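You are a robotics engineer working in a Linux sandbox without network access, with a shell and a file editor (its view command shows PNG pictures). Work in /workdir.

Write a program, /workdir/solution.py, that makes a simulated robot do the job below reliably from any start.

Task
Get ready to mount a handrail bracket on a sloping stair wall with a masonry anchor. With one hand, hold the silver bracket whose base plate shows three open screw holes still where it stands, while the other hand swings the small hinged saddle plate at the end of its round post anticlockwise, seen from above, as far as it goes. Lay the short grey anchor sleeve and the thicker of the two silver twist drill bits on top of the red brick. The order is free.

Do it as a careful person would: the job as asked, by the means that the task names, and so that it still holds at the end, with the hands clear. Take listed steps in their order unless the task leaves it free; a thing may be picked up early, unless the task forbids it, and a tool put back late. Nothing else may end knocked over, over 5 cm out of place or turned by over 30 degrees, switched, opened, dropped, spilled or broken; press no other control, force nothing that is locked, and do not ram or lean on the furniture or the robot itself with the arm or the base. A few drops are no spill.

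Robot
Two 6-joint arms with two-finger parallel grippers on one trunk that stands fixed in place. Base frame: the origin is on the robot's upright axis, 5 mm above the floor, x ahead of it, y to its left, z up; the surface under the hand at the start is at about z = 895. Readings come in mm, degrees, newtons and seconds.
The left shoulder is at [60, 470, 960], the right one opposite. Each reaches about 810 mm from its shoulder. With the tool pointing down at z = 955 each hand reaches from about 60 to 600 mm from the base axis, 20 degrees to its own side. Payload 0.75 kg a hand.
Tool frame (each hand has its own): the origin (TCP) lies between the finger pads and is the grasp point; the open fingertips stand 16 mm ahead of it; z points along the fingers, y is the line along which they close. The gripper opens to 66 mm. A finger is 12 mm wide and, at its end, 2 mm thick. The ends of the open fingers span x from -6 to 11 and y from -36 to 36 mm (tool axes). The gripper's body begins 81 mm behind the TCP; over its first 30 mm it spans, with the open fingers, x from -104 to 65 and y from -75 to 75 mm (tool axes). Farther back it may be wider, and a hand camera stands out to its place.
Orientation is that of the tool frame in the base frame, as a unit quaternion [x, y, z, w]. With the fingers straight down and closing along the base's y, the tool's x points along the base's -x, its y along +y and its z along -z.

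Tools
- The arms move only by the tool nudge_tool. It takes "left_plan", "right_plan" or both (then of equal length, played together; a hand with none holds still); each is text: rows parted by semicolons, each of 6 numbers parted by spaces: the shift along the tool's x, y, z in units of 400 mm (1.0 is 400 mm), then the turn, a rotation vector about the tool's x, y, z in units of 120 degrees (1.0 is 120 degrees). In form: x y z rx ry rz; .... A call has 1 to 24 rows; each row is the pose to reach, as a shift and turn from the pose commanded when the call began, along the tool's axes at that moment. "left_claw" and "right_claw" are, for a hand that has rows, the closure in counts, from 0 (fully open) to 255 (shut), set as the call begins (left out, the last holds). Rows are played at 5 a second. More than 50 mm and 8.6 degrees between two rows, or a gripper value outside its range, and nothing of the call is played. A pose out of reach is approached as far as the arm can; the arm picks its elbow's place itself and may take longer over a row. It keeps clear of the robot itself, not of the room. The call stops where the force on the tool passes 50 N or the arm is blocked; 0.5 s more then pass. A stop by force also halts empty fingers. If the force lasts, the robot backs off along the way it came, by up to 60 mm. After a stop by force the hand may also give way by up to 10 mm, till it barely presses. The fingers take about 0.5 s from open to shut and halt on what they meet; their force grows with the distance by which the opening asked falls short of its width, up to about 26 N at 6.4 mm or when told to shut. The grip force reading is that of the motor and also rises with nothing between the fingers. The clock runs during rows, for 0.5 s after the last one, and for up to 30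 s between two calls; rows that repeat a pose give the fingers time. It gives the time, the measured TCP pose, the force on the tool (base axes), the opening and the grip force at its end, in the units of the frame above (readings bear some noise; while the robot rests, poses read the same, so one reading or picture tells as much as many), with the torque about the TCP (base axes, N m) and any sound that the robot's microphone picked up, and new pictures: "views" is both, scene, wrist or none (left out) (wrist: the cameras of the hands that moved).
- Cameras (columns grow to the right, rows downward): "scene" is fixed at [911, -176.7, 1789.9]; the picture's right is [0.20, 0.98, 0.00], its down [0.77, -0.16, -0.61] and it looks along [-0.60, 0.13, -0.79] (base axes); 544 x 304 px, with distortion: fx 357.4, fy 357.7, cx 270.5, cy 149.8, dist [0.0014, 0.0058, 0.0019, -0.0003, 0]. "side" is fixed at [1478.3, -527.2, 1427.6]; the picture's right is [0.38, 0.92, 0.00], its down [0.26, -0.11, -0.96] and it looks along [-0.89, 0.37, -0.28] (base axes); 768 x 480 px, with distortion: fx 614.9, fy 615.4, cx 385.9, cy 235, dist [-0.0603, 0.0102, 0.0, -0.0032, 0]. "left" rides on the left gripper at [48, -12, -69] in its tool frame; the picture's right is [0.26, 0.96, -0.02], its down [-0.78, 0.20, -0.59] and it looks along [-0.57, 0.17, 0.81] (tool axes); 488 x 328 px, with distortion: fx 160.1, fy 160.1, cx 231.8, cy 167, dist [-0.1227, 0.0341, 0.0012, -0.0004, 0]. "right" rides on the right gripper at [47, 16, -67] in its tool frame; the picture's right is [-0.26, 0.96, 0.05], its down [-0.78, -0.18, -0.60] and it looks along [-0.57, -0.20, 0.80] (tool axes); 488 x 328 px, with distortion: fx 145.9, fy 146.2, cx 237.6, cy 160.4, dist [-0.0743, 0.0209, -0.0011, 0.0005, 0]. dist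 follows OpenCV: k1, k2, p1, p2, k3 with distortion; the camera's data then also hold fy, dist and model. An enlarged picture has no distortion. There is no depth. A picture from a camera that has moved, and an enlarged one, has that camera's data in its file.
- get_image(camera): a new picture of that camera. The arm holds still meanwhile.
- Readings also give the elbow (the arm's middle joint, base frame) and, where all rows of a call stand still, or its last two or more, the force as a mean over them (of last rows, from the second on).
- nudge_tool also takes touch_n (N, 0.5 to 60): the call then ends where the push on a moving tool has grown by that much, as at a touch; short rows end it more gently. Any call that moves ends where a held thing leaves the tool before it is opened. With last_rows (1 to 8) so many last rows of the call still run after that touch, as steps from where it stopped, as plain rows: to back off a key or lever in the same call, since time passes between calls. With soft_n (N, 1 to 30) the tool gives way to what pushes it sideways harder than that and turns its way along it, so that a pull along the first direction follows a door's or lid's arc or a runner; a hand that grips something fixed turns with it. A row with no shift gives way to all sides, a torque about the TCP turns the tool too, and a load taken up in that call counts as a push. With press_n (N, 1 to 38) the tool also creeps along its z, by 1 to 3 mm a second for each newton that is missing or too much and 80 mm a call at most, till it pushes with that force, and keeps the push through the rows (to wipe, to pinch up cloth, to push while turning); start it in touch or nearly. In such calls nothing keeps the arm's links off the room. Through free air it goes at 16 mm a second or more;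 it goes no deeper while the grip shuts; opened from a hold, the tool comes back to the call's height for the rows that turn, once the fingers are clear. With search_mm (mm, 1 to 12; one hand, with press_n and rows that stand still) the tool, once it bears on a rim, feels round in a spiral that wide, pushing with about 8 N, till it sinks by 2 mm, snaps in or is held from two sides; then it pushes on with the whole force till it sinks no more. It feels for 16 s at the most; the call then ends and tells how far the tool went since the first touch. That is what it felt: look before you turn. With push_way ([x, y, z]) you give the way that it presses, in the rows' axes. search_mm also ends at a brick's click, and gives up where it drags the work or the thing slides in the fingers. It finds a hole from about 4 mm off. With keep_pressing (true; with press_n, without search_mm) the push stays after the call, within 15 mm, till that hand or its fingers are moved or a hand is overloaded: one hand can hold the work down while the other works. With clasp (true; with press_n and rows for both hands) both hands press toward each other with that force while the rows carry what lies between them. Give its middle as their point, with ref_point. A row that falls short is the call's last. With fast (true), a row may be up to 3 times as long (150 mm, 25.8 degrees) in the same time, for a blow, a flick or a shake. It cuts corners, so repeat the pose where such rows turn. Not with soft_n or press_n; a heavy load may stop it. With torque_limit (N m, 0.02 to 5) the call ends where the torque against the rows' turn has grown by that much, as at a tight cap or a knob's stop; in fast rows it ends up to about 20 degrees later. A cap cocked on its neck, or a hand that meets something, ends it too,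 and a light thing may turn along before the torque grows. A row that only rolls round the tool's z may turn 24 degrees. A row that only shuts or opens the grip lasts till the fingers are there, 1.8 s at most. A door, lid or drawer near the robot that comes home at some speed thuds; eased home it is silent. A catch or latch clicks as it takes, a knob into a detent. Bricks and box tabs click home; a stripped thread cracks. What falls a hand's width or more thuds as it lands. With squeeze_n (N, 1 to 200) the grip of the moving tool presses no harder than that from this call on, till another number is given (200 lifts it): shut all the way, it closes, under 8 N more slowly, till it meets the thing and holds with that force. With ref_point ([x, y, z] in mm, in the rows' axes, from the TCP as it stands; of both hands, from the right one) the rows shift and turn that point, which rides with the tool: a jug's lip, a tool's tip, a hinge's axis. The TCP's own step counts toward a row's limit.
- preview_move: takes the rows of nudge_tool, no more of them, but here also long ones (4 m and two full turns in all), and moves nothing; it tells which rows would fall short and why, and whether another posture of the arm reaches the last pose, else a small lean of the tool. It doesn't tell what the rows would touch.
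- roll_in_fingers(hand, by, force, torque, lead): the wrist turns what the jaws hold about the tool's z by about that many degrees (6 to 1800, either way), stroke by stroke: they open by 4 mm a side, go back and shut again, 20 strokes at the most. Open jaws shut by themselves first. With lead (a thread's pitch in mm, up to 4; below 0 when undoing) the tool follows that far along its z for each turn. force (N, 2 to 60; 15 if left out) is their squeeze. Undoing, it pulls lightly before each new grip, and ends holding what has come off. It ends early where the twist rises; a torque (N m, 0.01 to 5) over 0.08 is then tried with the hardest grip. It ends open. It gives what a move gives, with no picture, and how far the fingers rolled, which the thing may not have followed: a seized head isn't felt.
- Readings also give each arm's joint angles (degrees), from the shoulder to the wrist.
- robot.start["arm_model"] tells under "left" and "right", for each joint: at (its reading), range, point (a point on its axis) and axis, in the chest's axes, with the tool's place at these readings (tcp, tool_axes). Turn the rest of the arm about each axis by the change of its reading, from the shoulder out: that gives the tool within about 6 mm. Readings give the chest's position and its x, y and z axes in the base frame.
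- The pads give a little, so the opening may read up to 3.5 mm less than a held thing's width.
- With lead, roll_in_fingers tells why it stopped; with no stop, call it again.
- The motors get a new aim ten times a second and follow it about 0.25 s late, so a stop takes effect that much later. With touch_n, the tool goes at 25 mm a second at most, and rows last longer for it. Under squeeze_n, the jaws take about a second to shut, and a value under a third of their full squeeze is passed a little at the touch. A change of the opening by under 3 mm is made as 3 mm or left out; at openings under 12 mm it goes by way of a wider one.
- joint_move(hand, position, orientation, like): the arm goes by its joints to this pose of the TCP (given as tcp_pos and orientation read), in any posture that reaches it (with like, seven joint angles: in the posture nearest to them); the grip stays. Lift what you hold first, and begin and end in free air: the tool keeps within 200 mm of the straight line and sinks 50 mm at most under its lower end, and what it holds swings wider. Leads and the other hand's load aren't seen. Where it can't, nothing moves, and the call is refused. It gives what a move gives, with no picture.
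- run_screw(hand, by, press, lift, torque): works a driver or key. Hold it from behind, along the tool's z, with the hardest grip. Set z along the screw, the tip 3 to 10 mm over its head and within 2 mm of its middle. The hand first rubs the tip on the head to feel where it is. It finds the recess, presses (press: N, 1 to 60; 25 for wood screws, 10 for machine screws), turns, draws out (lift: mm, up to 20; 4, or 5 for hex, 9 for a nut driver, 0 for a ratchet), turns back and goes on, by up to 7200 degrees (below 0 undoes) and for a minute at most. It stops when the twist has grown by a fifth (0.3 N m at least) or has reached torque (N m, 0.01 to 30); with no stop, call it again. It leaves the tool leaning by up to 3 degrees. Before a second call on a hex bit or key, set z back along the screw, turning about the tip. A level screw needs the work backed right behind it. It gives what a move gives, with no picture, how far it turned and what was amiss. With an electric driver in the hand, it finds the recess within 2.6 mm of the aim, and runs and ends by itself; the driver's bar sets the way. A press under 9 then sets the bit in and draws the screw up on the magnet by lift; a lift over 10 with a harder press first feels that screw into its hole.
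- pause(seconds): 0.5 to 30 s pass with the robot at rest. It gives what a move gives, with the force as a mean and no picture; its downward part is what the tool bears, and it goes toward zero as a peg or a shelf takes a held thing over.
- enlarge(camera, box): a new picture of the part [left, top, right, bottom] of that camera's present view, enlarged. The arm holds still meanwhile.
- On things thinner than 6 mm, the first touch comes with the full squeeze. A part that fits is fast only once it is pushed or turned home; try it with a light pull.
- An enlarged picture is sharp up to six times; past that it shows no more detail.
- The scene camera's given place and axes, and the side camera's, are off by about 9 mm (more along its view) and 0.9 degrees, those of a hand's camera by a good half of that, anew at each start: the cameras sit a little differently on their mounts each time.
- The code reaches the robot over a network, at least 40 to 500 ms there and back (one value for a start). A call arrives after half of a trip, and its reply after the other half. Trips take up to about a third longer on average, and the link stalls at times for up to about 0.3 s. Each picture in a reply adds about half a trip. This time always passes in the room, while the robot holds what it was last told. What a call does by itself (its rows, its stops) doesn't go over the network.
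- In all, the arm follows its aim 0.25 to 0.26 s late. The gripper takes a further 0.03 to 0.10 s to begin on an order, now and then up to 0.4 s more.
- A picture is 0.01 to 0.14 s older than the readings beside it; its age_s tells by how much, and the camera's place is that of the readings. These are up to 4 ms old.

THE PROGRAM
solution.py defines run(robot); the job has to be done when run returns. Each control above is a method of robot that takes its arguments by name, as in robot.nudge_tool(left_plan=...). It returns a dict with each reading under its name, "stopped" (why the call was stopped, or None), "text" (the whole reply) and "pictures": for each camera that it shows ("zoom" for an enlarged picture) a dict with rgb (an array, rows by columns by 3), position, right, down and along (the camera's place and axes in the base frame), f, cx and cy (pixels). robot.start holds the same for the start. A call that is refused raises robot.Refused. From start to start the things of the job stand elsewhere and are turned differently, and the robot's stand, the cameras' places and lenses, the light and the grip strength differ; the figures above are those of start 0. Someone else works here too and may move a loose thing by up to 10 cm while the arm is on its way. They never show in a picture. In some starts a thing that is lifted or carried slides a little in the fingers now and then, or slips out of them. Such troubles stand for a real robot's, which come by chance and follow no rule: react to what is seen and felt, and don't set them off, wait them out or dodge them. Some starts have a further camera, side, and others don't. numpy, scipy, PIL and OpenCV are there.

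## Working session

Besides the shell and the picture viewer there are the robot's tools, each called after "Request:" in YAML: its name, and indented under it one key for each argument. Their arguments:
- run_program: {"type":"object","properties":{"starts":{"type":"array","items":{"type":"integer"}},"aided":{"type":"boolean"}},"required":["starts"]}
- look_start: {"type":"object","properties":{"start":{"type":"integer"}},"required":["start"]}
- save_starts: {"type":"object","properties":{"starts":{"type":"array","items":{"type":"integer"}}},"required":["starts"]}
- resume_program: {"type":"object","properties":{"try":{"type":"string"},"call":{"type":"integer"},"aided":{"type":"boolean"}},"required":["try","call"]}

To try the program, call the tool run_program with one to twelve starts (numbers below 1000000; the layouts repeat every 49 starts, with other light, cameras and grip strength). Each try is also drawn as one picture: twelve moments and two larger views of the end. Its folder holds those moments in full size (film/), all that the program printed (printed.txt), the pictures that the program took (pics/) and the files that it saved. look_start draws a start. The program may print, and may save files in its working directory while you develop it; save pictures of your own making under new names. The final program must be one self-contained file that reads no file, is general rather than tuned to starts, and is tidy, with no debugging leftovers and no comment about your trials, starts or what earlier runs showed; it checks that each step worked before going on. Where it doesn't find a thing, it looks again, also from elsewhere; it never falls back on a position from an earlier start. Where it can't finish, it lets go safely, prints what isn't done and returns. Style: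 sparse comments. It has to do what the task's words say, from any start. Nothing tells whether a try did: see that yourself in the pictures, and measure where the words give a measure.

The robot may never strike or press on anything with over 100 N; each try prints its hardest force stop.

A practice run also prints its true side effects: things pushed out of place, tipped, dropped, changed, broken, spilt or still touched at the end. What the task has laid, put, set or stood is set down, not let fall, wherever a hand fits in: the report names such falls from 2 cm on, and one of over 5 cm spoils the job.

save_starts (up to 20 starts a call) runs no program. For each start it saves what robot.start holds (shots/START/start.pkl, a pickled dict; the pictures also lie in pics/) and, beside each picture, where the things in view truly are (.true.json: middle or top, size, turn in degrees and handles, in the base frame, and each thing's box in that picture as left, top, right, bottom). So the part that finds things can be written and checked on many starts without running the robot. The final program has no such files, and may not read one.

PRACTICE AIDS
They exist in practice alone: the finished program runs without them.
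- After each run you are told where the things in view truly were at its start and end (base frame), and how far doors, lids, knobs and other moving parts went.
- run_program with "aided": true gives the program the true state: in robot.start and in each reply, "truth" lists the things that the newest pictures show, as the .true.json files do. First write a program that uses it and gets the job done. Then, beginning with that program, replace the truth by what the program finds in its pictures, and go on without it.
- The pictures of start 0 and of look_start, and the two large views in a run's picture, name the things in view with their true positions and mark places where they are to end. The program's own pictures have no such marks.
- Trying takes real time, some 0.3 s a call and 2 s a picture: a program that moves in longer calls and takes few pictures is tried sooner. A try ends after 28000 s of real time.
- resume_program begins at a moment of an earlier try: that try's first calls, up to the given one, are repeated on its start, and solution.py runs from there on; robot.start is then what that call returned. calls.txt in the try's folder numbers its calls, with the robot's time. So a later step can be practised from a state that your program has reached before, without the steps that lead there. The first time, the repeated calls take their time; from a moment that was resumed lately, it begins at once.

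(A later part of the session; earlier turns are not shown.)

View /workdir/v/a.png

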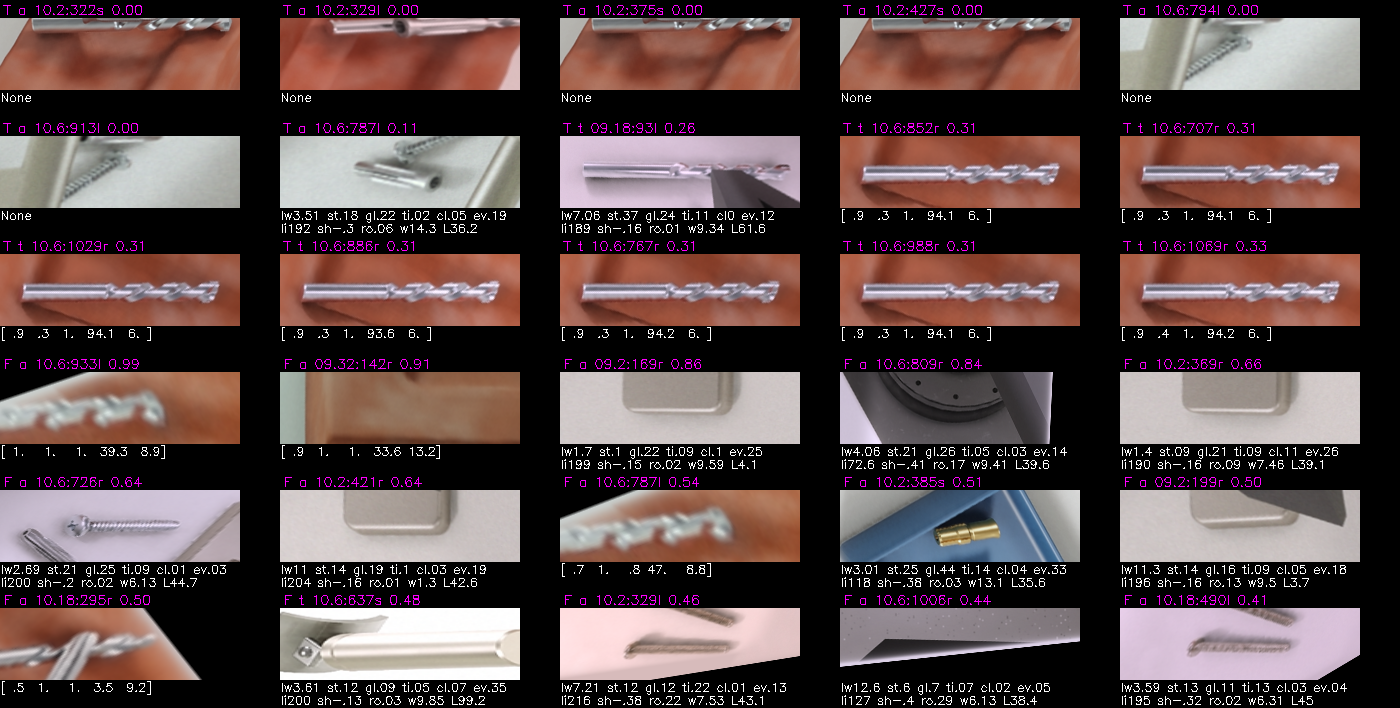

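```bash
cd /workdir && wc -l p1_geo.py p2_see.py p3_arm.py p4_plan.py p5_job.py dev.py && cat build.sh && cat p1_geo.py
```

```text
  184 p1_geo.py
  496 p2_see.py
  291 p3_arm.py
  126 p4_plan.py
  255 p5_job.py
   96 dev.py
 1448 total
#!/bin/sh
cd /workdir
cat p1_geo.py p2_see.py p3_arm.py p4_plan.py p5_job.py > core.py
cat core.py "$@" > solution.py
python3 -c "import solution"
"""Swing the handrail bracket's saddle to its stop, then lay the anchor sleeve and the thick bit on the brick.

Lengths are in mm, angles in degrees. Things are found by fitting their outlines to the edges in a picture.
"""
from collections import Counter
from contextlib import suppress
from copy import copy
from dataclasses import dataclass, replace
from functools import lru_cache
from itertools import chain, product

import cv2
import numpy as np
from scipy.spatial import ConvexHull
from scipy.spatial.transform import Rotation

X, Y, Z = np.eye(3)


class Trouble(Exception):
    pass


class Hopeless(Trouble):
    pass


# Geometry

def turn(vector):
    return Rotation.from_rotvec(vector, degrees=True).as_matrix()


def turn_of(matrix):
    return Rotation.from_matrix(matrix).as_rotvec(degrees=True)


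def about_z(angle):
    c, s = np.cos(np.radians(angle)), np.sin(np.radians(angle))
    return np.array([[c, -s, 0], [s, c, 0], [0, 0, 1]])


def about_y(angle):
    c, s = np.cos(np.radians(angle)), np.sin(np.radians(angle))
    return np.array([[c, 0, s], [0, 1, 0], [-s, 0, c]])


def heading(v):
    return np.degrees(np.arctan2(v[1], v[0]))


def size(v):
    return float(np.linalg.norm(v))


def unit(v):
    return v / np.maximum(np.linalg.norm(v, axis=-1, keepdims=True), 1e-9)


class Pose:
    def __init__(self, place=(0, 0, 0), axes=np.eye(3)):
        self.place, self.axes = np.array(place, float), axes

    @staticmethod
    def putting(point, place, axes):
        """The pose with these axes that has its own point at place."""
        return Pose(place - axes @ point, axes)

    def __call__(self, points):
        return np.asarray(points) @ self.axes.T + self.place

    def __matmul__(self, other):
        return Pose(self(other.place), self.axes @ other.axes)

    def local(self, points):
        return (points - self.place) @ self.axes

    def inverse(self):
        return Pose(-self.place @ self.axes, self.axes.T)

    def moved(self, shift):
        return Pose(self.place + shift, self.axes)

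    def swung(self, angle):
        return Pose(self.place, about_z(angle) @ self.axes)

    def level(self):
        return Pose(self.place, about_z(heading(self.axes[:, 0])))


class Solid:
    """The convex hull of some corners."""

    def __init__(self, corners):
        self.corners = np.array(corners, float)
        hull = ConvexHull(self.corners)
        self.planes = np.unique(hull.equations.round(5), axis=0)
        blends = np.array([b for b in product(range(5), repeat=3) if sum(b) == 4]) / 4
        self.skin = np.unique((blends @ self.corners[hull.simplices]).reshape(-1, 3).round(1), axis=0)

    def heights(self, points):
        return points @ self.planes[:, :3].T + self.planes[:, 3]

    def gap(self, points):
        return self.heights(points).max(-1).min()

    def hides(self, points, eye, margin=0.0):
        start = self.heights(points) - margin
        rise = self.heights(eye) - margin - start
        crossing = -start / np.where(rise == 0, 1e-9, rise)
        entry = np.where(rise < 0, crossing, 0).max(-1)
        leave = np.where(rise >= 0, crossing, 1).min(-1)
        return np.maximum(entry, 0) < np.minimum(leave, 1)


def box(xs, ys, zs):
    return Solid(list(product(xs, ys, zs)))


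def line(a, b, count):
    a, b = np.array(a, float), np.array(b, float)
    return a + np.outer((np.arange(count) + 0.5) / count, b - a), np.tile(unit(b - a), (count, 1))


def arc(centre, first, second, angles):
    c, s = np.cos(np.radians(angles))[:, None], np.sin(np.radians(angles))[:, None]
    return centre + c * first + s * second, unit(c * second - s * first)


def join(curves):
    """Points, tangents and part names of (name, curve) pairs."""
    return (np.vstack([c[0] for _, c in curves]), np.vstack([c[1] for _, c in curves]),
            np.concatenate([[name] * len(c[0]) for name, c in curves]))


def cylinder_outline(centre, length, radius, eye, count):
    """The outline of a cylinder that lies along x."""
    across = (eye - centre) * [0, 1, 1]
    front = unit(across)
    flank = np.cross(front, X)
    ahead = min(radius / max(size(across), 1e-6), 0.9)
    curves = []
    for s in (-1, 1):
        rim = centre + radius * (ahead * front + s * np.sqrt(1 - ahead ** 2) * flank)
        curves.append(('side', line(rim - (length / 2 - 1) * X, rim + (length / 2 - 1) * X, count)))
    for s in (-1, 1):
        facing = s * (eye - centre)[0] > length / 2
        bulge = -front if facing else front
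        curves.append(('end', arc(centre + s * length / 2 * X, 0.9 * radius * bulge, 0.9 * radius * flank,
                                  np.linspace(-45, 45, 4))))
    return curves


# The hand, in its tool frame

FULL_OPENING = 66.0
TIP = np.array([3.2, 0, 16])
LENS = np.array([49, 0, -67])
DOWN = np.diag([1.0, -1, -1])
HAND_BODY = [box((-38, 38), (-76, 76), (-118, -81)), box((-45, 45), (-45, 45), (-235, -118)),
             box((-112, -38), (-30, 30), (-155, -81)), box((30, 68), (-32, 32), (-105, -55))]


@lru_cache(maxsize=None)
def fingers(opening):
    sections = [(16, (-1.8, 8.2), (0, 1.2)), (-36, (-20, 19), (4.5, 24)), (-81, (-20, 19), (4.5, 24))]
    return [Solid([(x, s * (opening / 2 + y), z) for z, xs, ys in sections for x in xs for y in ys])
            for s in (-1, 1)]


def hand_solids(opening):
    return fingers(round(opening)) + HAND_BODY


def skin_of(solids):
    return np.vstack([solid.skin for solid in solids])


def clearance(pose, solids, other_pose, others):
    theirs = pose.local(other_pose(skin_of(others)))
    ours = other_pose.local(pose(skin_of(solids)))
    return min([solid.gap(theirs) for solid in solids] + [other.gap(ours) for other in others])
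```

```bash
cd /workdir && cat p2_see.py
```

```text
# Pictures

class View:
    def __init__(self, picture, shift=0.0, blockers=(), cast=1):
        self.rgb = (picture['rgb'] / cast).astype(np.float32)
        self.eye = np.array(picture['position']) + shift
        self.axes = np.column_stack([picture['right'], picture['down'], picture['along']])
        self.focal = picture['f']
        self.centre = np.array([picture['cx'], picture['cy']])
        self.bend = picture.get('dist', [0, 0])[:2]
        self.shape = np.array(self.rgb.shape[1::-1])
        self.blockers = list(blockers)
        grey = self.rgb.mean(2)
        white = np.maximum(np.median(self.rgb[grey >= np.percentile(grey, 75)], axis=0), 40)
        self.cast = white / white.mean()
        self.paint(grey * 200 / white.mean())

    def paint(self, grey):
        self.grey = blurred(grey.astype(np.float32), 0.8)
        self.slope = np.dstack([cv2.Sobel(self.grey, -1, 1, 0), cv2.Sobel(self.grey, -1, 0, 1)]) / 8
        self.plain = morphed((np.abs(self.slope).sum(2) < 3).astype(np.uint8), cv2.MORPH_ERODE, 41)
        self.fields = {}

    def repainted(self, grey):
        other = copy(self)
        other.paint(grey)
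        return other

    def project(self, points):
        local = (points - self.eye) @ self.axes
        flat = local[..., :2] / np.maximum(local[..., 2:], 1.0)
        if any(self.bend):
            r2 = np.minimum((flat ** 2).sum(-1, keepdims=True), 4)
            flat = flat * (1 + self.bend[0] * r2 + self.bend[1] * r2 ** 2)
        return flat * self.focal + self.centre

    def on_level(self, pixels, height):
        rays = np.dstack([(pixels - self.centre) / self.focal, np.ones(pixels.shape[:2])]) @ self.axes.T
        return self.eye + rays * (height - self.eye[2]) / np.minimum(rays[..., 2:], -0.01)

    def scale(self, point):
        return self.focal / max((point - self.eye) @ self.axes[:, 2], 30)

    def normals(self, points, tangents):
        along = unit(self.project(points + 0.1 * tangents) - self.project(points))
        return along[:, ::-1] * [-1, 1]

    def shows(self, points):
        pixels = self.project(points)
        shown = ((pixels > 1) & (pixels < self.shape - 2)).all(-1)
        for pose, solids, margin in self.blockers:
            local, eye = pose.local(points), pose.local(self.eye)
            for solid in solids:
                shown &= ~solid.hides(local, eye, margin)
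        return shown

    def field(self, blur):
        """Edge directions as doubled angles, of length near 1 where an edge is clear."""
        step = max(round(3 * np.log2(blur)), -1)
        if step not in self.fields:
            blur = 2 ** (step / 3)
            gx, gy = cv2.split(self.slope)
            a, b, energy = (blurred(m, blur) for m in (gx * gx - gy * gy, 2 * gx * gy, gx * gx + gy * gy))
            self.fields[step] = np.dstack([a, b]) / (energy + 9 / max(blur, 1) ** 0.5)[..., None]
        return self.fields[step]

    def agreement(self, points, tangents, shifts, blur):
        """How well an edge runs along each outline point, for each shift of the outline: -1 to 1."""
        nx, ny = self.normals(points, tangents).T
        seen = sample(self.field(blur * self.scale(points.mean(0))), self.project(points + shifts[:, None]))
        return seen[..., 0] * (nx * nx - ny * ny) + seen[..., 1] * 2 * nx * ny

    def snap(self, points, tangents, reach):
        """The nearest strong edge across each outline point: pixels, normals and weights."""
        reach = max(reach * self.scale(points.mean(0)), 2)
        pixels, normals = self.project(points), self.normals(points, tangents)
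        steps = np.linspace(-reach, reach, 41)
        slope = sample(self.slope, pixels[:, None] + normals[:, None] * steps[:, None])
        across = np.abs((slope * normals[:, None]).sum(-1))
        strength = np.maximum(3 * across - 2 * np.linalg.norm(slope, axis=-1), 0)
        peaks = np.zeros_like(strength)
        peaks[:, 1:-1] = strength[:, 1:-1] * (across[:, 1:-1] >= np.maximum(across[:, 2:], across[:, :-2]))
        best = (np.sqrt(peaks) * np.exp(-0.6 * (steps / reach) ** 2)).argmax(1)
        weights = np.clip(peaks[np.arange(len(best)), best] / 4 - 0.25, 0, 1)
        return pixels + normals * steps[best, None], normals, weights


def sample(image, pixels):
    pixels = np.clip(pixels, -10, 10000).astype(np.float32)
    parts = np.array_split(pixels, len(pixels) // 30000 + 1)
    return np.concatenate([cv2.remap(image, part, None, cv2.INTER_LINEAR) for part in parts])


def blurred(image, radius):
    return cv2.GaussianBlur(image, (0, 0), radius)


def morphed(image, operation, diameter):
    return cv2.morphologyEx(image, operation, cv2.getStructuringElement(cv2.MORPH_ELLIPSE, (diameter, diameter)))


def ramp(value, none, full):
    return np.clip((value - none) / (full - none), 0, 1)


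def redness(rgb):
    r, g, b = cv2.split(blurred(rgb, 1))
    return ramp((r - np.maximum(g, b)) / (r + 15), 0.14, 0.28)


@dataclass
class Sighting:
    pose: Pose
    angle: float = 0.0
    score: float = 0.0
    on_red: bool = False


def best(sightings):
    return max(sightings, key=lambda sighting: sighting.score)


class Shape:
    """A thing whose outline can be found in a view. Its origin is on the surface under its middle."""
    name = ''
    middle = np.zeros(3)
    radius = 0.0
    solids = ()
    bulky = True
    symmetry = 360
    grain = 3.0
    detail = 1.0
    tries = 4
    least_score = 0.5

    def outline(self, eye, angle):
        raise NotImplementedError

    def bent(self, points, parts, angle):
        return points

    def hinged(self, view, sighting):
        return sighting

    def likeness(self, view, sighting):
        return 1.0

    def shown_outline(self, view, sighting):
        points, tangents, parts = self.outline(sighting.pose.local(view.eye), sighting.angle)
        shown = view.shows(sighting.pose(points))
        return points[shown], tangents[shown], parts[shown], shown.mean()

    def proposals(self, view, guess, reach, swing, rises):
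        cells = int(np.ceil(reach * 5 / size(guess.pose.place - view.eye)))
        half = reach / cells
        ticks = np.linspace(-half, half, int(2 * half / self.grain) + 2)
        shifts = np.array(list(product(ticks, ticks, rises)))
        swing = min(swing, self.symmetry / 2)
        yaws = np.linspace(-swing, swing, 2 * int(np.radians(swing) * self.radius / self.grain / 1.6 + 0.5) + 1)
        found = []
        centres = (2 * np.arange(cells) + 1) * half - reach
        for dx, dy in product(centres, centres):
            centre = guess.pose.moved([dx, dy, 0])
            likely = shifts[self.likely(view, centre(self.middle) + shifts)]
            found += [self.best_shifted(view, replace(guess, pose=centre.swung(yaw)), likely) for yaw in yaws if len(likely)]
        kept = []
        ends = np.array([X, -X]) * self.radius
        for one in sorted(found, key=lambda s: -s.score):
            if all(size(one.pose(ends) - other.pose(ends)) > 4 * self.grain for other in kept):
                kept.append(one)
            if len(kept) == self.tries * min(cells, 3):
                break
        return kept

    def likely(self, view, middles):
        pixels = view.project(middles)
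        return ((pixels > -50) & (pixels < view.shape + 50)).all(1) & (sample(view.plain, pixels[:, None])[:, 0] < 1)

    def best_shifted(self, view, sighting, shifts):
        scores = self.rough_scores(view, sighting, shifts)
        return replace(sighting, pose=sighting.pose.moved(shifts[scores.argmax()]), score=scores.max())

    def rough_scores(self, view, sighting, shifts):
        pose = sighting.pose
        points, tangents, _ = self.outline(pose.local(view.eye), sighting.angle)
        return view.agreement(pose(points[::2]), tangents[::2] @ pose.axes.T, shifts, 0.45 * self.grain).mean(1)

    def refine(self, view, sighting, prior, spread):
        """Gauss-Newton fit of pose and angle; spread tells how far each may be from the prior."""
        for reach in np.array([2, 1.3, 0.8, 0.5, 0.4]) * self.grain:
            points, tangents, parts, _ = self.shown_outline(view, sighting)
            if len(points) < 16:
                return replace(sighting, score=0.0)
            pose = sighting.pose
            scale = view.scale(pose(self.middle))
            pixels, normals, weights = view.snap(pose(points), tangents @ pose.axes.T, reach)
            noise = (0.3 * scale + 0.4) * np.sqrt(len(points) / 30)
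            offset = np.r_[pose(self.middle) - prior.pose(self.middle), turn_of(pose.axes @ prior.pose.axes.T),
                           sighting.angle - prior.angle]

            def changed(x):
                return Pose.putting(self.middle, pose(self.middle) + x[:3], turn(x[3:6]) @ pose.axes)

            def misses(x):
                return ((view.project(changed(x)(self.bent(points, parts, x[6]))) - pixels) * normals).sum(1)

            x = np.zeros(7)
            miss = misses(x)
            slopes = np.column_stack([misses(d) - miss for d in 0.1 * np.eye(7)]) / 0.1
            firm = 1 / np.square(spread)
            for _ in range(6):
                trust = weights / (1 + ((miss + slopes @ x) / max(0.3 * reach * scale, 0.7)) ** 2) / noise ** 2
                x = -np.linalg.solve((slopes.T * trust) @ slopes + np.diag(firm), slopes.T @ (trust * miss) + firm * offset)
            sighting = Sighting(changed(x), sighting.angle + x[6])
        return self.judged(view, sighting)

    def agreement(self, view, sighting):
        points, tangents, parts, share = self.shown_outline(view, sighting)
        if len(points) < 16:
            return np.zeros(len(points)), parts, 0.0
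        pose = sighting.pose
        return view.agreement(pose(points), tangents @ pose.axes.T, np.zeros((1, 3)), 0.15 * self.grain)[0], parts, share

    def judged(self, view, sighting):
        agreement, _, share = self.agreement(view, sighting)
        return replace(sighting, score=share and agreement.mean() * self.likeness(view, sighting) * min(1, share / 0.5))

    def confirms(self, view, sighting):
        return sighting.score > self.least_score

    def find(self, view, guess, reach, swing, height):
        """The best sighting within reach and swing of the guess, given the doubt in its height."""
        def fit(start):
            prior = replace(start, pose=start.pose.moved((guess.pose.place - start.pose.place) * Z))
            fitted = self.refine(view, start, prior, np.array([100, 100, height, 3, 3, 400, 30]))
            return replace(fitted, score=fitted.score * (1 - 0.1 * size(fitted.pose.place - guess.pose.place) / max(reach, 60)))

        rises = height * np.arange(-2, 3) if height > 5 else (0,)
        seen = best([fit(fit(one)) for one in [guess] + self.proposals(view, guess, reach, swing, rises)])
        nudges = np.vstack([view.axes.T, -view.axes.T]) * self.grain
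        seen = best([seen] + [fit(replace(seen, pose=seen.pose.moved(nudge))) for nudge in nudges])
        return best([seen, fit(self.hinged(view, seen))])


class Fingertips(Shape):
    name = 'fingertips'
    middle = TIP
    radius = 45
    grain = 1.2

    def outline(self, eye, angle):
        curves = []
        for s in (-1, 1):
            edges = [((7.2, 0, 16), (-0.8, 0, 16), 8), ((-2.15, 0.09, 15), (-9.5, 2, -6), 14),
                     ((8.4, 1.45, 15), (11.8, 8.95, -2), 14)]
            for a, b, count in edges:
                a, b = ((np.array(p) + Y * FULL_OPENING / 2) * [1, s, 1] for p in (a, b))
                curves.append(('finger', line(a, b, count)))
        return join(curves)

    def lens_error(self, view, tool):
        """How far the hand's camera is from its stated place, in tool axes, or None."""
        across, along = np.arange(-14, 14.1, 1.0), np.arange(-30, 30.1, 2.0)
        shifts = np.array(list(product(across, across, along))) @ view.axes.T
        guess = self.best_shifted(view, Sighting(tool), shifts)
        seen = self.refine(view, guess, guess, np.array([50, 50, 50, 0.01, 0.01, 0.01, 1]))
        return -tool.local(seen.pose.place) if seen.score > self.least_score else None


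class Bracket(Shape):
    """x runs along the post to the saddle; the angle is the saddle's, anticlockwise."""
    name = 'bracket'
    middle = np.array([10.0, 0, 40])
    radius = 70
    pivot = np.array([61.0, 0, 66])
    stop = 40.0
    post = Solid([(x, 8 * np.cos(a), 66 + 8 * np.sin(a)) for x in (-18, 55) for a in np.arange(12) * np.pi / 6])
    upright = box((-17, 6), (-6, 6), (6, 60))
    plate = box((-55, 20.3), (-23.6, 23.6), (0, 6.4))
    hinge = box((55, 65), (-5, 5), (60, 72))
    solids = [post, upright, plate, box((55, 78), (-17, 17), (51, 81))]

    def saddle(self, angle):
        return Pose(self.pivot, about_z(angle))

    def bent(self, points, parts, angle):
        return np.where((parts == 'saddle')[:, None], self.saddle(angle)(points - self.pivot), points)

    def hinged(self, view, sighting):
        return best([self.judged(view, replace(sighting, angle=angle)) for angle in np.linspace(-self.stop, self.stop, 17)])

    def outline(self, eye, angle):
        curves = cylinder_outline(np.array([18.5, 0, 66]), 73, 8, eye, 20)
        for s in (-1, 1):
            z = 6.4 * (s * eye[1] < 23.6)
            curves.append(('plate', line((-50, s * 23.6, z), (15.3, s * 23.6, z), 16)))
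        for x, far in ((-55, eye[0] > -55), (20.3, eye[0] < 20.3)):
            curves.append(('plate', line((x, -18.6, 6.4 * far), (x, 18.6, 6.4 * far), 12)))
        for x, y in ((7.7, 16.2), (7.7, -16.2), (-43.3, 0)):
            curves.append(('hole', arc(np.array([x, y, 6.4]), 6.1 * X, 6.1 * Y, np.arange(0, 360, 36))))
        saddle = self.saddle(angle)
        for s in (-1, 1):
            for points, tangents in (line((9.5, -12.5, s * 14.8), (9.5, 12.5, s * 14.8), 12),
                                     arc(np.array([24, s * 13.3, 0]), -20.7 * X, 20.7 * Z, np.linspace(-40, 40, 8))):
                curves.append(('saddle', (saddle(points), tangents @ saddle.axes.T)))
        points, tangents, parts = join(curves)
        lifted = points + 3 * unit(eye - points)
        hidden = np.any([solid.hides(lifted, eye, -0.7) for solid in (self.post, self.upright, self.hinge)], axis=0)
        ray = saddle.local(lifted[:, None] + unit(eye - points)[:, None] * np.arange(0, 130, 1.5)[:, None])
        on_sheet = np.abs(np.hypot(ray[..., 0] - 24, ray[..., 2]) - 20.7) < 1
        hidden |= (on_sheet & (np.abs(ray[..., 1]) < 12.5) & (ray[..., 0] < 9)).any(1)
        return points[~hidden], tangents[~hidden], parts[~hidden]

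    def confirms(self, view, sighting):
        """Only the bare bracket shows its screw holes."""
        agreement, parts, _ = self.agreement(view, sighting)
        return super().confirms(view, sighting) and agreement[parts == 'hole'].sum() > 0.25 * max(sum(parts == 'hole'), 8)


class Brick(Shape):
    name = 'brick'
    height = 65.0
    middle = np.array([0, 0, 40.0])
    radius = 125
    solids = [box((-107, 107), (-51, 51), (0, height))]
    symmetry = 180
    grain = 6.0
    detail = 0.5

    def outline(self, eye, angle):
        half = np.array([106.5, 50, self.height / 2])
        centre = half * Z
        curves = []
        for k, a, b in product(range(3), (-1, 1), (-1, 1)):
            along, first, second = np.roll(np.eye(3), -k, 0) * [[1], [a], [b]]
            facing = [(eye - centre - n * half) @ n > 0 for n in (first, second)]
            if facing[0] != facing[1]:
                middle, reach = centre + (first + second) * half, along * (half - 4)
                curves.append(('edge', line(middle - reach, middle + reach, int(half[k] / 3.5))))
        return join(curves)

    def likely(self, view, middles):
        return (sample(view.grey, view.project(middles[:, None]))[:, 0] > 100) | ~view.shows(middles)

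    def rough_scores(self, view, sighting, shifts):
        points = sighting.pose(self.outline(sighting.pose.local(view.eye), 0)[0][::2])
        inner = points + 0.15 * (points.mean(0) - points)
        filled = sample(view.grey, view.project(inner + shifts[:, None])).mean(1) / 200
        return super().rough_scores(view, sighting, shifts) + 0.5 * filled

    def likeness(self, view, sighting):
        top = sighting.pose(list(product(np.linspace(-95, 95, 12), np.linspace(-40, 40, 6), [self.height])))
        top = top[view.shows(top)]
        if len(top) < 10:
            return 0.0
        return min(1, sample(view.grey, view.project(top)[None]).mean() / 170)

    def find(self, view, *args):
        return super().find(view.repainted(200 * redness(view.rgb)), *args)


class Chart:
    """A view redrawn to scale on a level plane, with the patches of fine streaks that bare metal shows."""
    pitch = 0.4

    def __init__(self, view, centre, radius):
        self.eye, self.corner = view.eye, centre - [radius, radius, 0]
        ticks = self.pitch * np.arange(5 * int(2 * radius / self.pitch / 5))
        grid = self.corner + np.dstack(np.meshgrid(ticks, ticks, 0))
        pixels = view.project(grid)
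        shown = view.shows(grid[2::5, 2::5]).repeat(5, 0).repeat(5, 1)
        self.shown = morphed(shown.astype(np.uint8), cv2.MORPH_ERODE, 7)
        self.rgb = sample(view.rgb, pixels)
        self.grey = np.log(sample(view.grey, pixels) + 30)
        self.red = redness(self.rgb)
        self.gleams = morphed(self.grey, cv2.MORPH_TOPHAT, 9)
        self.amid_red = morphed((self.red > 0.5).astype(np.uint8), cv2.MORPH_BLACKHAT, 35).astype(np.float32)
        contrasts = (morphed(self.grey, cv2.MORPH_CLOSE, n) - morphed(self.grey, cv2.MORPH_OPEN, n) for n in (9, 15))
        self.streaks = [np.maximum(contrast * (1 - self.red), 0.3 * self.amid_red) * self.shown for contrast in contrasts]

    def at(self, image, points):
        return sample(image, (points - self.corner)[..., :2] / self.pitch)

    def patches(self, least, most):
        for streaks, level in product(self.streaks, np.geomspace(0.025, 0.25, 7)):
            mask = morphed(morphed((streaks > level).astype(np.uint8), cv2.MORPH_CLOSE, 5), cv2.MORPH_OPEN, 7)
            _, labels, stats, _ = cv2.connectedComponentsWithStats(mask)
            for label, (x, y, width, height, count) in enumerate(stats):
                if label and least < count * self.pitch ** 2 < most:
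                    rows, columns = np.nonzero(labels[y:y + height, x:x + width] == label)
                    yield self.corner + self.pitch * np.column_stack([columns + x, rows + y, 0 * rows])

    def strips(self, length, width):
        """The straight strips that make up the patches; things that touch share a patch."""
        normals = arc(0 * X, X, Y, np.arange(0, 180, 3))[0]
        for patch in self.patches(0.4 * length * width, 2 * length * width + 1500):
            rest = np.ones(len(patch), bool)
            while rest.sum() * self.pitch ** 2 > 0.35 * length * width:
                offsets = (patch - patch.mean(0)) @ normals.T
                offsets -= offsets.min() - 10
                counts = [np.bincount(row.astype(int), minlength=int(offsets.max()) + 10) for row in offsets[rest][::3].T]
                votes = cv2.GaussianBlur(np.float32(counts), (21, 1), width / 3)
                angle, offset = np.unravel_index(votes.argmax(), votes.shape)
                inside = np.abs(offsets[:, angle] - offset - 0.5) < width / 2 + 1.5
                rest &= ~inside
                yield patch[inside]


class Rod:
    """A round thing of grey metal that lies along x. Its origin is on the surface under its middle."""
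    bulky = False
    symmetry = 180
    detail = 2.8
    least_score = 0.25

    def __init__(self, name, length, width, taper):
        self.name, self.length, self.width, self.taper = name, length, width, taper
        self.middle, self.radius = Z * width / 2, length / 2
        self.solids = [box((-length / 2, length / 2), (-width / 2, width / 2), (0, width))]

    def measured(self, chart, strip, height):
        def probe(image, xs, ys):
            return chart.at(image, frame(np.dstack(np.meshgrid(xs, ys * slant, 0))))

        frame = Pose(strip.mean(0), about_z(heading(np.linalg.eigh(np.cov(strip[:, :2].T))[1][:, 1])))
        eye, along = frame.local(chart.eye), frame.local(strip)[:, 0]
        slant = np.hypot(1, eye[1] / eye[2])
        ends = np.array([along.min(), along.max()])
        beyond = ends[:, None] + np.outer([-1, 1], [2.5, 4, 5.5])
        ends += [1, -1] * (0.5 + 0.4 * (self.width - self.taper) * np.abs(eye[0] - ends) / eye[2])
        excess = np.ptp(ends) / self.length - 1
        if abs(excess) > 0.55:
            return Sighting(frame)

        xs, ys = np.arange(ends[0] + 2, ends[1] - 2, chart.pitch), np.arange(-10, 10, chart.pitch)
        core, flanks = np.linspace(-0.3, 0.3, 9) * self.width, np.array([-1, 1]) * (self.width / 2 + 5)
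        on_red = probe(chart.red, xs, flanks).mean() > 0.55
        if on_red:
            band = ramp(probe(chart.amid_red, xs, ys).mean(1), 0.3, 0.5) + 1e-6
        else:
            # A shadow is even along the rod, so the band that varies lengthwise is the metal itself.
            changes = np.abs(np.gradient(probe(chart.grey, xs, ys), axis=1)) * probe(chart.shown, xs, ys)
            changes = np.minimum(changes, np.percentile(changes, 95)).mean(1)
            band = ramp((changes - changes.min()) / (np.ptp(changes) + 1e-6), 0.3, 0.55) + 1e-6
        frame = frame.moved(frame.axes[:, 1] * np.average(ys, weights=band) * slant)

        free = np.array([probe(chart.shown, stretch, core).all() for stretch in beyond])
        if free.all() or excess > 0:
            doubt = np.hypot(height / eye[2], 0.02 + 1.2 / self.length) * (1 + on_red)
            middle, fit = ends.mean(), np.exp(-(excess / doubt) ** 2 / 10)
        else:
            middle, fit = (ends + [self.radius, -self.radius])[free.argmax()], 0.5 * free.any() * ramp(excess, -0.6, -0.2)
        strength = np.median(probe(chart.streaks[1], xs, core)) + 1e-6
        runs_on = max(probe(chart.streaks[1], stretch, core).mean(0).min() for stretch in beyond) / strength
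        checks = [fit, ramp(abs(band.sum() * chart.pitch - self.width - 0.4) - self.taper, 2.8, 1.6), ramp(runs_on, 0.4, 0.15)]
        if not on_red:
            crosswise, lengthwise = np.abs(np.gradient(probe(chart.grey, xs, ys[18:33]))).mean((1, 2)) + 1e-6
            colour = probe(chart.rgb, xs, core).mean((0, 1)) + 1
            gleam = np.percentile(probe(chart.gleams, xs, core).max(0), 60)
            rim = np.linspace(*beyond[:, -1], 30)
            clear = (probe(chart.shown, rim, flanks) > 0) & (probe(chart.red, rim, flanks) < 0.2)
            if clear.mean() < 0.3:
                return Sighting(frame)
            clutter = np.percentile(probe(chart.streaks[0], rim, flanks)[clear], 70) / strength
            dark, light = np.percentile(probe(chart.grey, rim, flanks)[clear], [22, 85])
            shade = probe(chart.grey, xs, core).mean() - light
            raw = dict(lw=crosswise / lengthwise, st=strength, gl=gleam, ti=np.ptp(colour) / colour.mean(), cl=clutter, ev=light - dark, li=np.exp(light) - 30, sh=shade, ro=runs_on, w=band.sum() * chart.pitch, L=np.ptp(ends))
            checks += [ramp(crosswise / lengthwise, 1.5, 2.6), ramp(strength, 0.05, 0.1), ramp(gleam, 0.02, 0.045),
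                       ramp(np.ptp(colour) / colour.mean(), 0.34, 0.22), ramp(shade, -0.6, -0.4), ramp(clutter, 0.25, 0.12), ramp(light - dark, 0.45, 0.25)]
        seen = Sighting(Pose(frame(middle * X) - self.middle, frame.axes), score=np.prod(checks), on_red=on_red)
        seen.raw = {} if on_red else raw
        seen.dbg = checks, np.ptp(ends), band.sum() * chart.pitch
        return seen

    def find(self, view, guess, reach, swing, height):
        chart = Chart(view, guess.pose(self.middle), reach + self.radius + 25)
        found = [self.measured(chart, strip, max(height, 9)) for strip in chart.strips(self.length, self.width)]
        yaws = [(heading(one.pose.axes[:, 0] @ guess.pose.axes) + 90) % 180 - 90 for one in found]
        found = [one for one, yaw in zip(found, yaws) if abs(yaw) < swing + 8 and one.score > 0]
        if not found:
            return replace(guess, score=0.0)
        lead = best(found)
        alike = [one for one in found if one.score > 0.8 * lead.score and size(one.pose.place - lead.pose.place) < 12]
        way = sum(one.pose.axes[:, 0] * np.sign(one.pose.axes[:, 0] @ lead.pose.axes[:, 0]) for one in alike)
        way = way if way @ guess.pose.axes[:, 0] >= 0 else -way
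        seen = replace(lead, pose=Pose(np.median([one.pose.place for one in alike], axis=0), about_z(heading(way))))
        seen.dbg = lead.dbg, len(alike), max([0] + [one.score for one in found if size(one.pose.place - lead.pose.place) > 20])
        return seen

    def confirms(self, view, sighting):
        return sighting.score > 0.55


FINGERTIPS, BRACKET, BRICK = Fingertips(), Bracket(), Brick()
SLEEVE, BIT = Rod('anchor sleeve', 38, 9.3, 2), Rod('thick drill bit', 102, 8, 0)
```

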